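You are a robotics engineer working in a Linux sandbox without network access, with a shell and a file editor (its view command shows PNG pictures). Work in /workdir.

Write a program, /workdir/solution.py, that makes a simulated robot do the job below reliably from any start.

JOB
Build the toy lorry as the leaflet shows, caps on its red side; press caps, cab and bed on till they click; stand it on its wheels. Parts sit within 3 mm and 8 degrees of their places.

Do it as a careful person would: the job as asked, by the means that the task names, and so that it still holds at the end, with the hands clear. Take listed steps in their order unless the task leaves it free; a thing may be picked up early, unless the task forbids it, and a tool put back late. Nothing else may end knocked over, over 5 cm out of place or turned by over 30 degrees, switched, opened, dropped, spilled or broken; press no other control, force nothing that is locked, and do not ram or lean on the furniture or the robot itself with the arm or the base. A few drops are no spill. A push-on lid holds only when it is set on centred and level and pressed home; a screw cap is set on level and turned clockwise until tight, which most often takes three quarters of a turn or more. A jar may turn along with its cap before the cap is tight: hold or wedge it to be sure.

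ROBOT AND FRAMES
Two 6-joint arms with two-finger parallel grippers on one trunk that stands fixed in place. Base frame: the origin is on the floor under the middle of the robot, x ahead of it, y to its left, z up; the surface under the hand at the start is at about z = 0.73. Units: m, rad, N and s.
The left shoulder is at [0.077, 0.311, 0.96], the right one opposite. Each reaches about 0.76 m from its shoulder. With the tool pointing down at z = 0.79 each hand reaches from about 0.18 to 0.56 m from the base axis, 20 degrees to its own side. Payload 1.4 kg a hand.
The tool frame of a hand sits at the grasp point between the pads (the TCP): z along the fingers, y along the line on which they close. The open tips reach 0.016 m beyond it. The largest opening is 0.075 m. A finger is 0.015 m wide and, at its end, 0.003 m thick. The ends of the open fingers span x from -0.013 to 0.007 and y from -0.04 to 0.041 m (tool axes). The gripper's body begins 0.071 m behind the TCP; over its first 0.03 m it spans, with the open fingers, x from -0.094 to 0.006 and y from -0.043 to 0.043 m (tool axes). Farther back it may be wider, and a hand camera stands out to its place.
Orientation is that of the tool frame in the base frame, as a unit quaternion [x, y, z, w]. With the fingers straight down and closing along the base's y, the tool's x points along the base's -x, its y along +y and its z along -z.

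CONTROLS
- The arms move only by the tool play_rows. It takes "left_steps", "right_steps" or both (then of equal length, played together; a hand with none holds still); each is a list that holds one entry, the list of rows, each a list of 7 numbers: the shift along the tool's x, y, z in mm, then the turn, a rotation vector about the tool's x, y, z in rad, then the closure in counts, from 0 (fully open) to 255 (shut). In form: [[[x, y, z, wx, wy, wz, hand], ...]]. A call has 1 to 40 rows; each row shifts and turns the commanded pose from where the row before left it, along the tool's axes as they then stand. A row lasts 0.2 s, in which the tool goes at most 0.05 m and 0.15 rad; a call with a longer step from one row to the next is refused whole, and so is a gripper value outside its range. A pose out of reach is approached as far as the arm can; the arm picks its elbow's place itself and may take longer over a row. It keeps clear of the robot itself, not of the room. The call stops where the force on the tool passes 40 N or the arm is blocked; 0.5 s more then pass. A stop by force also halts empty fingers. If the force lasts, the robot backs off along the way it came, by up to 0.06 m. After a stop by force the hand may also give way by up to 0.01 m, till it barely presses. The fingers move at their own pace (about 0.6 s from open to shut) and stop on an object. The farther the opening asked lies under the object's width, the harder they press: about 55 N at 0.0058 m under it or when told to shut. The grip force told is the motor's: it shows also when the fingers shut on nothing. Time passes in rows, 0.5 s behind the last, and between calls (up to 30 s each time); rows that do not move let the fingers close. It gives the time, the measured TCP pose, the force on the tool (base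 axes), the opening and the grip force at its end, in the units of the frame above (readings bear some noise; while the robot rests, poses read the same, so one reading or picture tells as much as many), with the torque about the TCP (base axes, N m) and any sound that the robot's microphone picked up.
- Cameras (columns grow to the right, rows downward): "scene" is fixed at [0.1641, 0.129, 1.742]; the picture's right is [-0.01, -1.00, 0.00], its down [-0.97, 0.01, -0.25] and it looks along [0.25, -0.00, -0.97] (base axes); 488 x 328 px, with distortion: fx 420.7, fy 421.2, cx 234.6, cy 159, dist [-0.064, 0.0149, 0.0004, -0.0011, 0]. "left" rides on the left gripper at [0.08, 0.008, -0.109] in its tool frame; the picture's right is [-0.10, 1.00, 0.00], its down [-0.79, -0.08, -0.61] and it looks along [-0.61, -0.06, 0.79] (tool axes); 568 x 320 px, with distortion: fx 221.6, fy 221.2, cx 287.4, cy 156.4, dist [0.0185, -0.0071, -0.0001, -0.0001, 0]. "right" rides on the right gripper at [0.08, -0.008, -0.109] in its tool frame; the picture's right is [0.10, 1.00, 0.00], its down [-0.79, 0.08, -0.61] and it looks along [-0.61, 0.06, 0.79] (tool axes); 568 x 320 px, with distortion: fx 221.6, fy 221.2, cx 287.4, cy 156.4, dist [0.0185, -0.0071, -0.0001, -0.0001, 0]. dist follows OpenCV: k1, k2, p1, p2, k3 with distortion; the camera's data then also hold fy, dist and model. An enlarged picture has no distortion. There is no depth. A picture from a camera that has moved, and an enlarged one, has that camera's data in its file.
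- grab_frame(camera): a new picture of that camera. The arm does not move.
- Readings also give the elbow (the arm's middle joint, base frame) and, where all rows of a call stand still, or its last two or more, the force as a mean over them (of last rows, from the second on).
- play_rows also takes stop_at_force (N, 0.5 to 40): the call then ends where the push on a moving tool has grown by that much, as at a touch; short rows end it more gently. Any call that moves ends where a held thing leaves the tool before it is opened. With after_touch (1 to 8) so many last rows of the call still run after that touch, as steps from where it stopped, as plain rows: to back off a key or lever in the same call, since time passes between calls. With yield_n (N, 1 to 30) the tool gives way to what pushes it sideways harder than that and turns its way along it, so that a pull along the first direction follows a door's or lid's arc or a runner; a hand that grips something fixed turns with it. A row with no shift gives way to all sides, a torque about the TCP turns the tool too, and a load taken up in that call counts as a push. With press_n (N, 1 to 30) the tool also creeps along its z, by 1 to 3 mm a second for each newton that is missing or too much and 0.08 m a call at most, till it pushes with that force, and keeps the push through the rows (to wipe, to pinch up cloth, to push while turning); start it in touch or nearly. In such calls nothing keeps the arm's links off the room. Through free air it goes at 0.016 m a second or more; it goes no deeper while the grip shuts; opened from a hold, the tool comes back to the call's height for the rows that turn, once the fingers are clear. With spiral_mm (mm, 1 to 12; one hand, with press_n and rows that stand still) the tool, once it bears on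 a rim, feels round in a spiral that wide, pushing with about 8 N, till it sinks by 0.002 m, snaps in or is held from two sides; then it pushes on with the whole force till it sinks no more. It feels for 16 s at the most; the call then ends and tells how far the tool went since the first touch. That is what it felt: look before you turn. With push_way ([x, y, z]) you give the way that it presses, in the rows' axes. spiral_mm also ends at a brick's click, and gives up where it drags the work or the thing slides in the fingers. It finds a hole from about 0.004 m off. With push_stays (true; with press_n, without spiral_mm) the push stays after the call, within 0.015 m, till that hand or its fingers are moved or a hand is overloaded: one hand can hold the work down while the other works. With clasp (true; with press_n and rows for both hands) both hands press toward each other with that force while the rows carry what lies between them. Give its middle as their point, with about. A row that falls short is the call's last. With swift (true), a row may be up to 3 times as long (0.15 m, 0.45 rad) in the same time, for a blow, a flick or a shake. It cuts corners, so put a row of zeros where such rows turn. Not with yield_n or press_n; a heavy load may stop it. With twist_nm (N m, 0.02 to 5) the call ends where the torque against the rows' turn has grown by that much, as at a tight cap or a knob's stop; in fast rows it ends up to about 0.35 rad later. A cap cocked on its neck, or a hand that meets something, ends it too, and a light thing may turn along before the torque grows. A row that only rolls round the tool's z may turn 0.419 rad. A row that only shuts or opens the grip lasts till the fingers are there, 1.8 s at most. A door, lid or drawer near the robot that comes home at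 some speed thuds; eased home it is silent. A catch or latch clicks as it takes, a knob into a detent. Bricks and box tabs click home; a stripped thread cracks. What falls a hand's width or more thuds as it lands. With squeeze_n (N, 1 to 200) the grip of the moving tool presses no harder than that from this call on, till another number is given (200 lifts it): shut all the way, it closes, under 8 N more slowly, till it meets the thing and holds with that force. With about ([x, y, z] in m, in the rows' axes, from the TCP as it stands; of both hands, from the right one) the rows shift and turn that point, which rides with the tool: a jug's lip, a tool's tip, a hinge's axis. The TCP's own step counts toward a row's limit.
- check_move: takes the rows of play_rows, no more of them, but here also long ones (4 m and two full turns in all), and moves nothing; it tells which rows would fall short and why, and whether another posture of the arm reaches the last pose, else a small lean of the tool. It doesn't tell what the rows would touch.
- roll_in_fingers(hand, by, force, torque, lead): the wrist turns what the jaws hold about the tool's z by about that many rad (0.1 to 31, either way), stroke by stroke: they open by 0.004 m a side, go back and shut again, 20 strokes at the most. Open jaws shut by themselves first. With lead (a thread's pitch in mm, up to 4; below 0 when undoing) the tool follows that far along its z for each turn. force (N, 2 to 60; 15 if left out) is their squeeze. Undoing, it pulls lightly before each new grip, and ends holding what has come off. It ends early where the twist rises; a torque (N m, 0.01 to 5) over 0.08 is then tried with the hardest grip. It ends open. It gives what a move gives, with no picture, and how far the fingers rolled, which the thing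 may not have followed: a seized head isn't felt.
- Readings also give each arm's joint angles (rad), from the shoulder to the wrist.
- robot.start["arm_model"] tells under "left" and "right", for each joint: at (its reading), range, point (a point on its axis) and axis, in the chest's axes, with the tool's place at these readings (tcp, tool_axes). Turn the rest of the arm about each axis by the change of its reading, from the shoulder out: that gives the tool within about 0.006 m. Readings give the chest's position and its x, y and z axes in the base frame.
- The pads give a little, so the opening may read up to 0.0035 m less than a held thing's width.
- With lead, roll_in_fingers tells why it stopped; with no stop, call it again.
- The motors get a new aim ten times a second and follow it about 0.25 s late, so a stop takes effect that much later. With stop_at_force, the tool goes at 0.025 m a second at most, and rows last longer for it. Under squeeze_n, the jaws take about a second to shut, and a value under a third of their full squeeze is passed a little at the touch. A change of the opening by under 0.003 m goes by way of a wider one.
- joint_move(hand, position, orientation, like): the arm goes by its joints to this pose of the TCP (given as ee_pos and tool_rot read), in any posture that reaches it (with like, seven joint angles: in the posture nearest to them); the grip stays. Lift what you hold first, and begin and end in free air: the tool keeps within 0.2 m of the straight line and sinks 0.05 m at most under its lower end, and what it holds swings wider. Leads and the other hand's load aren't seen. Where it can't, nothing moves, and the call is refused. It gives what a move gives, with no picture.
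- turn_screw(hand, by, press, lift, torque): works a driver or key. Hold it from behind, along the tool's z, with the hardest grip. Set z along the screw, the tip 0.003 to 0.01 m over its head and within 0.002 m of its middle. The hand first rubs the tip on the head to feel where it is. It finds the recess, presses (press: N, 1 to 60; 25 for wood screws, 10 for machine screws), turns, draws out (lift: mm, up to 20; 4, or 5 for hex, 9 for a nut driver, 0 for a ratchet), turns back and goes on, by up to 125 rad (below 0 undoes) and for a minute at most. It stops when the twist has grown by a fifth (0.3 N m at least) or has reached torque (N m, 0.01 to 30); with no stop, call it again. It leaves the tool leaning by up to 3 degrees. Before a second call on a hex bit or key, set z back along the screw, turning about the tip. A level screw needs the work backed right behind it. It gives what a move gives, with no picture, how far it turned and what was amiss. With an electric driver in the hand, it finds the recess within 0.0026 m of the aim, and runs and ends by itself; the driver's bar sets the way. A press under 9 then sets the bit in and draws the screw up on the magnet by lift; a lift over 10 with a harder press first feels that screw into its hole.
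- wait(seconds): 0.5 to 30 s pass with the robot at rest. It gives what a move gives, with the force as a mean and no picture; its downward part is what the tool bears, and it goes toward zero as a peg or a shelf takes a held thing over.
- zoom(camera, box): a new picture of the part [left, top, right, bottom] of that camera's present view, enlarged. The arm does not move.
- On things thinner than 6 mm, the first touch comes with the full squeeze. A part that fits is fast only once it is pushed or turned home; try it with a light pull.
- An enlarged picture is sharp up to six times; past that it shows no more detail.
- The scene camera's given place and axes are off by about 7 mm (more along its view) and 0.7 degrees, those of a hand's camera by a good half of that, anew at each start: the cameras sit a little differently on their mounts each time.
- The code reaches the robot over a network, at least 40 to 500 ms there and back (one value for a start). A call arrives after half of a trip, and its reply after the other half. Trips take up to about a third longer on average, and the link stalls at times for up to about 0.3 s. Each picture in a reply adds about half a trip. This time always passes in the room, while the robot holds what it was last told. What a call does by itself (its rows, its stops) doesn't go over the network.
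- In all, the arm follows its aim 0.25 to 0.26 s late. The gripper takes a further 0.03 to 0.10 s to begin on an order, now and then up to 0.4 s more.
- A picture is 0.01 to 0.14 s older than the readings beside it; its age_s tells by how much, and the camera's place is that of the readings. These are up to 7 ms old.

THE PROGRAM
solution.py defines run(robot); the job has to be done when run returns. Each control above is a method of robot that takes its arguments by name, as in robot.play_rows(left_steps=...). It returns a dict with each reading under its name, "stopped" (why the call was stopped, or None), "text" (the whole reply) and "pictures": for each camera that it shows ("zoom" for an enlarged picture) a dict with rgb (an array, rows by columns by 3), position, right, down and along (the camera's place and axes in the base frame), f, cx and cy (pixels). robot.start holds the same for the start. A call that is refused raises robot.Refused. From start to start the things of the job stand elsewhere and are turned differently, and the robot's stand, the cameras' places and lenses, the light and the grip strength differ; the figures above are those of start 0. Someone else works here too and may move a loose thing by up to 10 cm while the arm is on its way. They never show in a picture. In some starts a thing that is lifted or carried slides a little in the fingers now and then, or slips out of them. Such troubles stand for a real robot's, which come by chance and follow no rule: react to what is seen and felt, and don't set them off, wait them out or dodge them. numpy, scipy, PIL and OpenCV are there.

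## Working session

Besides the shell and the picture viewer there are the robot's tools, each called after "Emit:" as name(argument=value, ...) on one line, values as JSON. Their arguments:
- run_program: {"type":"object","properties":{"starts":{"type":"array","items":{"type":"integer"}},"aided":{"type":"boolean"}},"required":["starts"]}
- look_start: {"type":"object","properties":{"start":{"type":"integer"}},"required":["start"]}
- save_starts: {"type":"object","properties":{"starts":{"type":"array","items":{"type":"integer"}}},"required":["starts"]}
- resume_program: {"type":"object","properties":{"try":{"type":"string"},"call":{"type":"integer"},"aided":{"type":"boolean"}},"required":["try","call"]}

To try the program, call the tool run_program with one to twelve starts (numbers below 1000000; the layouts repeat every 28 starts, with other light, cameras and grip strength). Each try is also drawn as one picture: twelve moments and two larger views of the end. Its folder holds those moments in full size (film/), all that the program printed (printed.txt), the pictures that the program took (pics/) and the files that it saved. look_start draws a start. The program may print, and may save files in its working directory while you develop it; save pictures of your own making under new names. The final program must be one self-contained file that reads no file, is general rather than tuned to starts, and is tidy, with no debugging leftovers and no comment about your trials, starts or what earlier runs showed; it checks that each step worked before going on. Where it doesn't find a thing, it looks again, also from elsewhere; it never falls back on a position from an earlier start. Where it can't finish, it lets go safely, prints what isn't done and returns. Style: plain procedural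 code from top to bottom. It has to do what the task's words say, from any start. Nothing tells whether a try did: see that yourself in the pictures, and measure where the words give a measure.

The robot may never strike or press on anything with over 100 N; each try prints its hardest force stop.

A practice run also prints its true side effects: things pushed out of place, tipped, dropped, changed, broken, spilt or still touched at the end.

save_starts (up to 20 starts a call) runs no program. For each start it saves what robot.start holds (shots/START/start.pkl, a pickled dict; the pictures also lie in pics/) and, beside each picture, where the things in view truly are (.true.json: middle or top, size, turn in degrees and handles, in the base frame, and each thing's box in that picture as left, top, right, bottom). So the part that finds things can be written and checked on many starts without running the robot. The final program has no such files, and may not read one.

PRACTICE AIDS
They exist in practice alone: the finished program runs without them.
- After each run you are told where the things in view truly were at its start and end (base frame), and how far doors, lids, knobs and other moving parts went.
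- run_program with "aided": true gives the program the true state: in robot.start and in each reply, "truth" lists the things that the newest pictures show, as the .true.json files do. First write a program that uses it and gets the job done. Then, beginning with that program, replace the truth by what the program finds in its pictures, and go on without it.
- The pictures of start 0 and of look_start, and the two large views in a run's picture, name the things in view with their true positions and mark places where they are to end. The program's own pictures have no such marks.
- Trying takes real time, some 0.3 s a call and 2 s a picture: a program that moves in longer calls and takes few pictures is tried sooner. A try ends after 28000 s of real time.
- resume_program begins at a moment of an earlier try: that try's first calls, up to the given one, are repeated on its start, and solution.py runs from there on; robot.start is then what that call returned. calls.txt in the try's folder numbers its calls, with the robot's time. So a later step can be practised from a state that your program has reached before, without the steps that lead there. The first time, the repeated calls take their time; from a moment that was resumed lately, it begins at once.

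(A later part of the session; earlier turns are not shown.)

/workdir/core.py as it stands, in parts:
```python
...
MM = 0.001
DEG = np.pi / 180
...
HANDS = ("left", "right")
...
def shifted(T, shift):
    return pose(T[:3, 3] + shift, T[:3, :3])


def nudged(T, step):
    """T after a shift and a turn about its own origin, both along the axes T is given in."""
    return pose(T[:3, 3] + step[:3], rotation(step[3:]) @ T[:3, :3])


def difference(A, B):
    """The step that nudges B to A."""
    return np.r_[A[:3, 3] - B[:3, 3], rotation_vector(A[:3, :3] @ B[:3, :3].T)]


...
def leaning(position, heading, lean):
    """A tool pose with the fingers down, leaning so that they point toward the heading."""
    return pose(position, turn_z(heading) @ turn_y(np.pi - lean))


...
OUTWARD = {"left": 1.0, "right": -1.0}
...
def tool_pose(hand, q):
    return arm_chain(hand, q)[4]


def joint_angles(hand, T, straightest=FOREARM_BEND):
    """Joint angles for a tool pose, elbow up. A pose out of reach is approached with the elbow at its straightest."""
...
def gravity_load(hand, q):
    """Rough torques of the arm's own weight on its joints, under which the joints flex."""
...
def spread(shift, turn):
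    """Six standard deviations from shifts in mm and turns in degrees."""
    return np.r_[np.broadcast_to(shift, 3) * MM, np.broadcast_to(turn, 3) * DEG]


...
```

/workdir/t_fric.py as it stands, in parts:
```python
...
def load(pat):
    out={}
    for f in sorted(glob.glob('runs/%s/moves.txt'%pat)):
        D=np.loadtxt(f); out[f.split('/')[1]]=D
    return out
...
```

```bash
cd /workdir && cat > t_model.py <<'E'
import glob,pickle,sys
from core import *
from scipy.optimize import least_squares
np.set_printoptions(precision=1,suppress=True,linewidth=200)
def model(hand,x,q,shift=True):
    T=tool_pose(hand,q+x[:6]+np.r_[0,x[6:10],0]*gravity_load(hand,q))
    return shifted(T,x[10:13]*shift)@nudged(np.eye(4),x[13:19])
sd=np.r_[[3*DEG]*6,np.array([2,3.5,10,10])*1e-3,[0.04]*3,spread(0.7,0.25)]
fits=[]
for f in sorted(glob.glob('v/true_*.pkl')):
    D=pickle.load(open(f,'rb'))
    for hand in HANDS:
        d=[o for o in D if o[0]==hand and o[3]!=65]
        if len(d)<4: continue
        out=[]
        for shift in (False,True):
            def res(x):
                r=[x/sd]
                for _,q,T,c,n,s,P,seat0 in d:
                    C=T@seat0; e=difference(model(hand,x,q,shift)@seat0,C); e=np.r_[C[:3,:3].T@e[:3],C[:3,:3].T@e[3:]]
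                    r.append(np.linalg.solve(np.linalg.cholesky(P+np.diag(spread(1,0.25)**2)),e))
                return np.concatenate(r)
            s=least_squares(res,np.zeros(19),x_scale=sd); out.append((2*s.cost/(6*len(d)),s.x))
        x=out[1][1]; fits.append((hand,x))
        print(f[-11:-4],hand[0],len(d),'chi2 %.2f -> %.2f'%(out[0][0],out[1][0]),'off',x[:6]/DEG,'flex',x[6:10]*1e3,'t',x[10:13]/MM)
# where is the position error smallest?
def err(p):
    r=[]
    for hand,x in fits:
        q=joint_angles(hand,leaning((p[0],p[1]*OUTWARD[hand],p[2]),0,p[3])); r.append((model(hand,x,q)-tool_pose(hand,q))[:3,3]/MM)
    return np.array(r)
s=least_squares(lambda p:err(p).ravel(),[0.4,0.3,0.9,0],x_scale=[.1,.1,.1,.3]); np.set_printoptions(precision=3); print(s.x); np.set_printoptions(precision=1); print(err(s.x).T, err(s.x).std(0))
print('offset sd',np.sqrt(np.mean([x[:6]**2 for h,x in fits],0))/DEG,'t',np.sqrt(np.mean([x[10:13]**2 for h,x in fits],0))/MM,'flex mean',np.mean([x[6:10] for h,x in fits],0)*1e3)
E
OMP_NUM_THREADS=1 python3 t_model.py
```

```text
start15 l 11 chi2 1.85 -> 0.68 off [ 0.4 -0.8  1.1  1.1  2.4 -1.8] flex [ 1.3 -1.7  5.8  9.3] t [8.2 5.6 1.2]
start21 l 5 chi2 0.54 -> 0.48 off [-0.2 -0.5  0.6 -0.4 -0.7 -3. ] flex [ 1.2 -1.3 10.9  0.2] t [1.6 1.8 1.7]
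start21 r 8 chi2 1.14 -> 0.48 off [ 0.3 -0.6  0.5 -2.7  1.7 -2.1] flex [ 1.6  0.  14.3  2.7] t [-7.8  2.8  4.6]
start22 l 4 chi2 1.85 -> 0.72 off [-0.2 -1.  -1.1 -1.5 -0.8 -3.8] flex [ 1.6  0.   5.2 -0.1] t [-10.3   1.   -4.4]
start22 r 11 chi2 0.50 -> 0.37 off [-0.4 -0.6  0.2 -0.  -1.2  0.6] flex [ 0.8 -0.7 13.   3.3] t [ 0.7 -2.6 -0.4]
start23 l 10 chi2 6.53 -> 0.50 off [-1.3 -0.8 -0.2 -6.5 -2.1 -0.7] flex [ 1.7 -0.1  9.8  3.7] t [-27.2   4.1   2.2]
start23 r 5 chi2 2.07 -> 0.26 off [ 0.4 -0.3 -0.5  3.3  0.5 -2.1] flex [0.5 0.4 5.2 0.1] t [13.8 -1.  -3.8]
start24 l 9 chi2 1.28 -> 0.47 off [-0.  -0.2  0.2  0.9 -0.8  2.4] flex [ 0.3  1.1 12.5  6.5] t [ 6.5 -3.1  0.5]
start24 r 7 chi2 2.28 -> 0.69 off [-0.1 -0.6  0.3 -3.7  1.3  3.4] flex [ 1.7  1.1 12.9  1.1] t [-12.4   0.    6. ]
start25 l 9 chi2 1.46 -> 0.60 off [ 0.6 -0.2  0.9 -2.3  2.2 -0.5] flex [ 0.8 -1.7  8.7  0.1] t [-6.4  3.5  3.6]
start25 r 5 chi2 0.54 -> 0.45 off [ 0.3 -1.1  0.4 -0.5  1.7 -0.1] flex [ 1.6  0.6  7.4 -0.1] t [1.4 2.  0.4]
start26 l 7 chi2 2.77 -> 0.40 off [ 0.9 -0.8 -2.2 -1.5  2.6 -1.8] flex [ 1.8 -0.3  6.6 -0.1] t [-15.    3.   -7.2]
start26 r 10 chi2 4.15 -> 0.69 off [-0.3 -0.7  0.5  2.6  0.8 -1.1] flex [ 0.8  1.1 12.8 -0.2] t [15.1  4.5  0.2]
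start27 l 7 chi2 1.82 -> 0.58 off [ 0.2 -0.7  0.9  1.6 -0.3  1.9] flex [ 1.  -0.4 10.3  1. ] t [11.  -1.3  0.3]
start27 r 6 chi2 1.21 -> 0.81 off [-0.4 -1.3  1.  -0.5  0.2  3.9] flex [2.5 1.  8.1 0.7] t [ 5.  -0.2  4.8]
[0.459 0.308 0.92  0.065]
[[ 0.3  1.8  0.6  0.8  0.5  0.9  1.5  0.4  0.2  1.6  1.1  1.5  0.2  0.4  0.8]
 [-0.5 -0.4 -1.5 -0.8 -0.7  0.1 -0.7  1.1 -1.8  1.  -0.6  0.5 -0.5  1.9 -0.6]
 [ 0.1 -0.1 -0.2 -0.1  0.7  0.6 -0.1 -0.4  0.1  0.2 -0.4  0.9  0.6 -0.3 -1.2]] [0.5 1.  0.5]
offset sd [0.5 0.7 0.9 2.5 1.5 2.3] t [11.6  2.9  3.5] flex mean [ 1.3 -0.1  9.6  1.9]
```

```bash
cd /workdir && wc -l src/*.py && cat build.py && cat v/ed.py
```

```text
   152 src/10_geometry.py
    94 src/20_shapes.py
   196 src/30_filter.py
   199 src/40_vision.py
   120 src/50_motion.py
   124 src/55_room.py
   339 src/60_looking.py
   135 src/65_survey.py
   305 src/70_planning.py
   217 src/80_handling.py
   210 src/90_run.py
   145 src/dev.py
  2236 total
import glob,sys
src=''.join(open(f).read() for f in sorted(glob.glob('/workdir/src/[0-9]*.py')))
open('/workdir/core.py','w').write(src)
if len(sys.argv)>1 and sys.argv[1]=='final': open('/workdir/solution.py','w').write(src)
elif len(sys.argv)>1: open('/workdir/solution.py','w').write(src+'\n\n'+open('/workdir/src/dev.py').read()+'\n'+''.join(a+'\n' for a in sys.argv[2:]))
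import sys
def edit(name,*pairs):
    p='/workdir/src/'+name; s=open(p).read()
    for a,b in zip(pairs[::2],pairs[1::2]):
        assert s.count(a)==1,(name,s.count(a),a)
        s=s.replace(a,b)
    open(p,'w').write(s)
def swap(name,start,end,new):
    """Replaces from the line that begins with start up to (not including) the one that begins with end."""
    p='/workdir/src/'+name; s=open(p).read()
    assert s.count('\n'+start)==1,(start,s.count('\n'+start))
    i=s.index('\n'+start)+1; j=s.index('\n'+end,i)+1 if end else len(s)
    open(p,'w').write(s[:i]+new+s[j:])
```

```bash
cd /workdir && cat src/10_geometry.py src/20_shapes.py src/30_filter.py
```

```text
"""Builds the toy lorry on the two axles that stand in the jig, then stands it on its wheels.

The hand cameras find the parts by colour and measure them by fitting their outlines. A Kalman
filter joins these measurements and learns on the way how far each arm truly is from its readings.
"""
import functools
import itertools

import cv2
import numpy as np
from scipy.spatial import ConvexHull
from scipy.spatial.transform import Rotation

MM = 0.001
DEG = np.pi / 180
UP = np.array([0.0, 0.0, 1.0])
HANDS = ("left", "right")


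class Record:
    """Named values."""

    def __init__(self, **values):
        self.__dict__.update(values)


class Setback(Exception):
    """An attempt at a step has failed."""


# ---------------------------------------------------------------- poses


def turn_x(a):
    c, s = np.cos(a), np.sin(a)
    return np.array([[1, 0, 0], [0, c, -s], [0, s, c]])


def turn_y(a):
    c, s = np.cos(a), np.sin(a)
    return np.array([[c, 0, s], [0, 1, 0], [-s, 0, c]])


def turn_z(a):
    c, s = np.cos(a), np.sin(a)
    return np.array([[c, -s, 0], [s, c, 0], [0, 0, 1]])


def rotation(vector):
    return cv2.Rodrigues(np.array(vector, float))[0]


def rotation_vector(R):
    return Rotation.from_matrix(R).as_rotvec()


def pose(position=(0, 0, 0), R=np.eye(3)):
    T = np.eye(4)
    T[:3, :3], T[:3, 3] = R, position
    return T


def inverse(T):
    return pose(-T[:3, :3].T @ T[:3, 3], T[:3, :3].T)


def apply(T, points):
    return np.asarray(points) @ T[:3, :3].T + T[:3, 3]


def shifted(T, shift):
    return pose(T[:3, 3] + shift, T[:3, :3])


def nudged(T, step):
    """T after a shift and a turn about its own origin, both along the axes T is given in."""
    return pose(T[:3, 3] + step[:3], rotation(step[3:]) @ T[:3, :3])


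def difference(A, B):
    """The step that nudges B to A."""
    return np.r_[A[:3, 3] - B[:3, 3], rotation_vector(A[:3, :3] @ B[:3, :3].T)]


def yaw_of(T):
    return np.arctan2(T[1, 0], T[0, 0])


def leaning(position, heading, lean):
    """A tool pose with the fingers down, leaning so that they point toward the heading."""
    return pose(position, turn_z(heading) @ turn_y(np.pi - lean))


def norm(v):
    return np.linalg.norm(v, axis=-1)


# ---------------------------------------------------------------- the arms

BASE = {"left": np.array([0.06, 0.3, 0.96]), "right": np.array([0.06, -0.3, 0.96])}
OUTWARD = {"left": 1.0, "right": -1.0}
SHOULDER, UPPER_ARM, WRIST = 0.02, 0.264, 0.074
FOREARM, FOREARM_BEND = np.hypot(0.06, 0.245), np.arctan2(0.06, 0.245)
WRIST_TO_TCP = np.array([0.044, 0.0, 0.1663])
JOINT_LOW = np.array([-2.58, -1.535, 0.40, -1.535, -1.535, -2.059])
JOINT_HIGH = np.array([2.58, 2.059, 3.054, 1.535, 1.535, 2.059])


def arm_chain(hand, q):
    """Shoulder, elbow, forearm's end, wrist frame and tool pose for six joint angles."""
    swing, tilt = turn_z(q[0]), q[1] + q[2] + q[3]
    out = swing[:, 0]
    shoulder = BASE[hand] + SHOULDER * out
    elbow = shoulder + UPPER_ARM * (np.sin(q[1]) * out + np.cos(q[1]) * UP)
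    slope = q[1] + q[2] - FOREARM_BEND
    end = elbow + FOREARM * (np.sin(slope) * out + np.cos(slope) * UP)
    wrist = pose(end + WRIST * (np.sin(tilt) * out + np.cos(tilt) * UP), swing @ turn_y(tilt))
    R = wrist[:3, :3] @ turn_x(q[4]) @ turn_z(q[5])
    return shoulder, elbow, end, wrist, pose(wrist[:3, 3] + R @ WRIST_TO_TCP, R)


def tool_pose(hand, q):
    return arm_chain(hand, q)[4]


def joint_angles(hand, T, straightest=FOREARM_BEND):
    """Joint angles for a tool pose, elbow up. A pose out of reach is approached with the elbow at its straightest."""
    wrist = T[:3, 3] - T[:3, :3] @ WRIST_TO_TCP - BASE[hand]
    swing = np.arctan2(wrist[1], wrist[0])
    R = turn_z(-swing) @ T[:3, :3]
    tilt = np.arctan2(R[0, 2], R[2, 2]) % (2 * np.pi)
    out = np.hypot(wrist[0], wrist[1]) - SHOULDER - WRIST * np.sin(tilt)
    up = wrist[2] - WRIST * np.cos(tilt)
    cosine = (out**2 + up**2 - UPPER_ARM**2 - FOREARM**2) / (2 * UPPER_ARM * FOREARM)
    bend = max(np.arccos(min(max(cosine, -1), 1)), straightest - FOREARM_BEND)
    lift = np.arctan2(out, up) - np.arctan2(FOREARM * np.sin(bend), UPPER_ARM + FOREARM * np.cos(bend))
    elbow = bend + FOREARM_BEND
    return np.array([swing, lift, elbow, tilt - lift - elbow,
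                     -np.arctan2(R[1, 2], np.hypot(R[1, 0], R[1, 1])), np.arctan2(R[1, 0], R[1, 1])])


def gravity_load(hand, q):
    """Rough torques of the arm's own weight on its joints, under which the joints flex."""
    shoulder, elbow, end, wrist, tool = arm_chain(hand, q)
    middle = wrist[:3, 3]
    masses = np.array([1.3, 1.0, 0.45, 1.0])
    centres = np.array([(shoulder + elbow) / 2, (elbow + end) / 2, (end + middle) / 2, middle + 0.05 * tool[:3, 2]])
    load = np.zeros(6)
    for joint, (origin, axis) in enumerate(zip((shoulder, elbow, end, middle), wrist[:3, [1, 1, 1, 0]].T)):
        lever = masses[joint:] @ (centres[joint:] - origin)
        load[joint + 1] = 9.81 * (lever[0] * axis[1] - lever[1] * axis[0])
    return load


# ---------------------------------------------------------------- shapes
# Everything is made of convex shapes. A shape's tone says how it stands out from what is behind it.


def shape(points, tone=None, rounding=0.0, facing=None, hollow=False):
    """A convex shape given in mm; one with a facing is a flat mark seen from that side only."""
    points = np.array(points, float) * MM
    planes = None
    if facing is None:
        planes = np.unique(ConvexHull(points).equations.round(7), axis=0) - [0, 0, 0, rounding * MM]
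    return Record(points=points, tone=tone, rounding=rounding * MM, facing=facing, planes=planes,
                  middle=(points.max(0) + points.min(0)) / 2, half=np.ptp(points, axis=0) / 2 + rounding * MM,
                  is_round=len(points) > 8, is_solid=facing is None and not hollow)


def block(xs, ys, zs, tone=None, rounding=0.0, **sort):
    spans = [(low + rounding, high - rounding) for low, high in (xs, ys, zs)]
    return shape(list(itertools.product(*spans)), tone, rounding, **sort)


def ring(radius, z, x=0.0, corners=40):
    angles = np.arange(corners) * 2 * np.pi / corners
    radius = radius * (1 + np.pi**2 / (3 * corners**2))
    return np.c_[x + radius * np.cos(angles), radius * np.sin(angles), np.full(corners, z)]


def drum(radius, low, high, tone=None, x=0.0, corners=40):
    return shape(np.r_[ring(radius, low, x, corners), ring(radius, high, x, corners)], tone)


def turned(profile, tone, rounding=0.0):
    """A shape as from a lathe, given by pairs of radius and height."""
    return shape(np.vstack([ring(radius, z, corners=24) for radius, z in profile]), tone, rounding)


def disc(radius, z, tone, x=0.0):
    return shape(ring(radius, z, x), tone, facing=UP)


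TABLE_Z = 0.73
JIG_TOP, AXLE_LENGTH, AXLE_X = 18 * MM, 112 * MM, 55 * MM
CHASSIS_WIDTH, CHASSIS_DECK, AXLE_HEIGHT = 44 * MM, 18 * MM, 9 * MM
PEGS = (-63, -3, 35, 63)
PEG_LENGTH = 7 * MM
ON_DECK_X = {"cab": 53 * MM, "bed": -33 * MM}
LEAFLET_SLOPE = 62 * DEG

SHAPES = {
    "table": [],
    "fingertips": [],
    "wheel": [drum(26, 0, 14, "dark"), disc(12.7, 14, "yellow")],
    "spacer": [turned([(5.15, 0.08), (5.5, 0.43), (5.5, 13.57), (5.15, 13.92)], "dark", 0.2)],
    "cap": [turned([(6, 0), (6, 12), (5.77, 13.15), (5.12, 14.12), (4.15, 14.77), (3, 15)], "red", 0.11)],
    "chassis": [block((-85, 85), (-22, 22), (0, 18), "wood"),
                block((-42, 42), (-22, -22), (3, 15), "red", facing=(0, -1, 0))]
               + [drum(3, 18, 25, x=x, corners=8) for x in PEGS],
    "cab": [block((-30, 30), (-23, 23), (0, 9), "blue"), block((-30, 8), (-23, 23), (9, 50), "blue", 2),
            block((8, 30), (-23, 23), (9, 27), "blue", 2)],
    "bed": [block((-50, 50), (-27, 27), (0, 28), "yellow", hollow=True)]
           + [block((-50, 50), ys, (0, 28)) for ys in ((-27, -23), (23, 27))]
           + [block(xs, (-27, 27), (0, 28)) for xs in ((-50, -46), (46, 50))],
    "jig": [block((-85, 85), (-25, 25), (0, 18), "wood"), block((-106, 106), (-11, 11), (0, 6))],
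    "stack": [block((-85, 85), (-26, 26), (18, 118))],
    "stand": [block((-90, 165), (-450, 450), (810, 865)), drum(25, 865, 1700, x=-55, corners=8)],
    "axle": [turned([(2, 0), (2, 109), (0.8, 112)], "steel"), disc(6, 0, "light")],
    "leaflet": [block((-210, 210), (0, 300), (-150, 0)), block((-210, 210), (0, 300), (0, 0), "light", facing=UP)],
}
ROUND = ("wheel", "spacer", "cap", "axle")
HEIGHT = {"wheel": 14 * MM, "spacer": 14 * MM, "cap": 15 * MM, "chassis": 18 * MM, "cab": 50 * MM, "bed": 28 * MM,
          "jig": JIG_TOP}
WIDTH = {"wheel": 52 * MM, "spacer": 11 * MM, "cap": 12 * MM, "chassis": 44 * MM, "cab": 46 * MM, "bed": 54 * MM,
         "jig": 50 * MM}
LENGTH = {**WIDTH, "chassis": 170 * MM, "cab": 60 * MM, "bed": 100 * MM, "jig": 170 * MM}
WEIGHT = {"wheel": 0.35, "spacer": 0, "cap": 0, "chassis": 0.85, "cab": 0.7, "bed": 0.5}
PARTS = {"wheel": 4, "cab": 1, "bed": 1, "chassis": 1, "cap": 2, "spacer": 4}

# A finger in slices along the tool's z: (z, x of its back, thickness), in mm. Its front is at x = 7.
FINGER = [(16, -4.9, 2.8), (7, -9, 4), (-8, -24, 7), (-16, -32, 9), (-34, -54, 16), (-49, -89, 22), (-56, -110, 24),
          (-71, -110, 24)]
FULL_OPENING = 75 * MM
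PINCH = np.array([1.5, 0, 10]) * MM


def finger_slab(slices, side, opening, tone=None):
    half = opening / MM / 2
    return shape([(x, side * y, z) for z, back, thick in slices for x in (7, back) for y in (half, half + thick)], tone)


def gripper_shapes(opening):
    """The fingers and the body behind them, as far as they hide things from the hand's camera."""
    return [block((-94, 8), (-45, 45), (-95, -62))] + [
        finger_slab(slices, side, opening) for side in (-1, 1) for slices in (FINGER[:3], FINGER[2:5], FINGER[4:])]


# ---------------------------------------------------------------- what is known: a Kalman filter
# Each arm has 24 unknowns: joint offsets, joint flex, a passing joint error and the camera's seat.
# Each thing has 6: its pose on its parent, which is another thing or a hand.

OFFSET, FLEX, PASSING, SEAT = (slice(6 * k, 6 * k + 6) for k in range(4))
PASSING_SPREAD = np.array([3.0, 3.0, 3.0, 3.5, 3.5, 3.5]) * 1e-3
PASSING_TRAVEL = np.array([0.01, 0.3, 0.3, 0.3, 0.05, 0.05])
ARM_SPREAD = np.r_[np.array([1.2, 2.5, 2.5, 2.5, 2.0, 2.0]) * DEG, np.array([0, 2, 3.5, 10, 10, 0]) * 1e-3,
                   PASSING_SPREAD, np.array([3, 3, 7]) * MM, [0.35 * DEG] * 3]


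def spread(shift, turn):
    """Six standard deviations from shifts in mm and turns in degrees."""
    return np.r_[np.broadcast_to(shift, 3) * MM, np.broadcast_to(turn, 3) * DEG]


def lying_spread(kind, T):
    """How little is known of a thing that rests somewhere near T on the table."""
    return spread((50, 50, 0.1), (0.1, 0.1, 0 if kind in ROUND and abs(T[2, 2]) > 0.9 else 15))


def cross_matrix(v):
    return np.array([[0, -v[2], v[1]], [v[2], 0, -v[0]], [-v[1], v[0], 0]])


def to_twist(origin, axes):
    """Maps a step about origin, along axes, to a twist of the base frame."""
    return np.block([[axes, cross_matrix(origin) @ axes], [np.zeros((3, 3)), axes]])


def start_filter(w):
    """The joint offsets may be large, but they leave the tool near its reading in a usual posture."""
    w.P = np.diag(np.r_[ARM_SPREAD, ARM_SPREAD]**2)
    for hand, arm in w.arms.items():
        usual = leaning((0.4, 0.15 * OUTWARD[hand], 0.85), 0, 0)
        J = np.linalg.solve(to_twist(usual[:3, 3], np.eye(3)), tool_twists(w, arm, joint_angles(hand, usual)))[:3]
        learn(w, J, np.eye(3) / (10 * MM)**2, np.zeros(3))


def rows_of(w, thing):
    first = 48 + 6 * w.things.index(thing)
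    return np.arange(first, first + 6)


def add_thing(w, kind, parent, T, deviations):
    thing = Record(kind=kind, parent=parent, T=T, shapes=SHAPES[kind], seen=0, missed=0, direction=0)
    w.things.append(thing)
    w.P = np.pad(w.P, (0, 6))
    w.P[-6:, -6:] = np.diag(deviations**2)
    return thing


def drop_thing(w, thing):
    for child in children(w, thing):
        drop_thing(w, child)
    rows = rows_of(w, thing)
    w.P = np.delete(np.delete(w.P, rows, 0), rows, 1)
    w.things.remove(thing)


def children(w, parent):
    return [thing for thing in w.things if thing.parent is parent]


def family(w, thing):
    return [thing] + [member for child in children(w, thing) for member in family(w, child)]


def base_of(w, thing):
    """What carries the thing and is itself on the table or in a hand, or else the thing itself."""
    return thing if thing is w.table or thing.parent.kind in ("table", "arm") else base_of(w, thing.parent)


def loose(w, kind):
    return [thing for thing in children(w, w.table) if thing.kind == kind]


def joint_error(arm, q):
    return arm.x[OFFSET] + arm.x[FLEX] * gravity_load(arm.hand, q) + arm.x[PASSING]


def true_joints(arm):
    return arm.q + joint_error(arm, arm.q)


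def where(item):
    """The best estimate of a thing's or a tool's true pose."""
    if item is None:
        return np.eye(4)
    if item.kind == "arm":
        return tool_pose(item.hand, true_joints(item))
    return where(item.parent) @ item.T


def spot_under(thing):
    return np.r_[where(thing)[:2, 3], TABLE_Z]


def corners_of(thing, T):
    return apply(T, np.vstack([s.points for s in thing.shapes]))


def reading_for(arm, true):
    """The joint readings at which the joints truly have these angles."""
    return true - joint_error(arm, true - arm.x[OFFSET])


def joints_toward(arm, T):
    """The true joint angles that bring the tool to T, or as near to it as the elbow allows."""
    return joint_angles(arm.hand, T, JOINT_LOW[2] + 0.035 + max(arm.x[OFFSET][2], 0))


def camera_pose(arm):
    return where(arm) @ arm.mount @ nudged(np.eye(4), arm.x[SEAT])


def tool_twists(w, arm, q):
    true = q + joint_error(arm, q)
    T = tool_pose(arm.hand, true)
    steps = [difference(tool_pose(arm.hand, true + 1e-5 * e), T) / 1e-5 for e in np.eye(6)]
    joints = to_twist(T[:3, 3], np.eye(3)) @ np.transpose(steps)
    J = np.zeros((6, len(w.P)))
    J[:, arm.rows[:18]] = np.hstack([joints, joints * gravity_load(arm.hand, q), joints])
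    return J


def twists(w, item):
    """How a thing's or a tool's pose depends on the unknowns."""
    if item is None:
        return np.zeros((6, len(w.P)))
    if item.kind == "arm":
        return tool_twists(w, item, item.q)
    J = twists(w, item.parent)
    J[:, rows_of(w, item)] = to_twist(where(item)[:3, 3], where(item.parent)[:3, :3])
    return J


def camera_twists(w, arm):
    J, C = twists(w, arm), camera_pose(arm)
    J[:, arm.rows[SEAT]] = to_twist(C[:3, 3], C[:3, :3])
    return J


def note_joints(w, arm, q):
    """Takes new joint readings; the passing error fades with the way gone."""
    way = abs(q - arm.q) + 0.01 * norm(q - arm.q)
    kept = np.exp(-np.maximum(way / PASSING_TRAVEL, norm(q - arm.q) / 0.6))
    rows = arm.rows[PASSING]
    arm.q = q
    arm.x[PASSING] *= kept
    w.P[rows] *= kept[:, None]
    w.P[:, rows] *= kept
    w.P[rows, rows] += (1 - kept**2) * PASSING_SPREAD**2


def loosen(w, thing, deviations, axes=np.eye(3)):
    """The thing may have moved on its parent by about so much, along the parent's axes or the given ones."""
    rows, steps = rows_of(w, thing), np.kron(np.eye(2), axes) * deviations
    w.P[np.ix_(rows, rows)] += steps @ steps.T


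def play_of(w, thing):
    """How far the thing may be from its estimated place on its parent."""
    return 4 * np.sqrt(np.diag(w.P)[rows_of(w, thing)[:3]].max())


def seat(w, thing, parent, T, deviations):
    """The thing is known to sit on parent at T."""
    rows = rows_of(w, thing)
    w.P[rows], w.P[:, rows] = 0, 0
    thing.parent, thing.T = parent, T
    loosen(w, thing, deviations)


def hand_over(w, thing, parent):
    """The thing stays where it is and from now on moves with parent."""
    T, frame, rows = where(thing), where(parent), rows_of(w, thing)
    A = np.eye(len(w.P))
    A[rows] = np.linalg.solve(to_twist(T[:3, 3], frame[:3, :3]), twists(w, thing) - twists(w, parent))
    w.P = A @ w.P @ A.T
    thing.parent, thing.T = parent, inverse(frame) @ T


def learn(w, J, weight, pull):
    """Takes in a measurement of J times the unknowns, given as an information matrix and vector."""
    PJ = w.P @ J.T
    gain = PJ @ np.linalg.inv(np.eye(len(J)) + weight @ J @ PJ)
    step = gain @ pull
    w.P -= gain @ weight @ PJ.T
    w.P = (w.P + w.P.T) / 2
    for arm in w.arms.values():
        arm.x += step[arm.rows]
    for thing, own in zip(w.things, step[48:].reshape(-1, 6)):
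        thing.T = nudged(thing.T, own)
```

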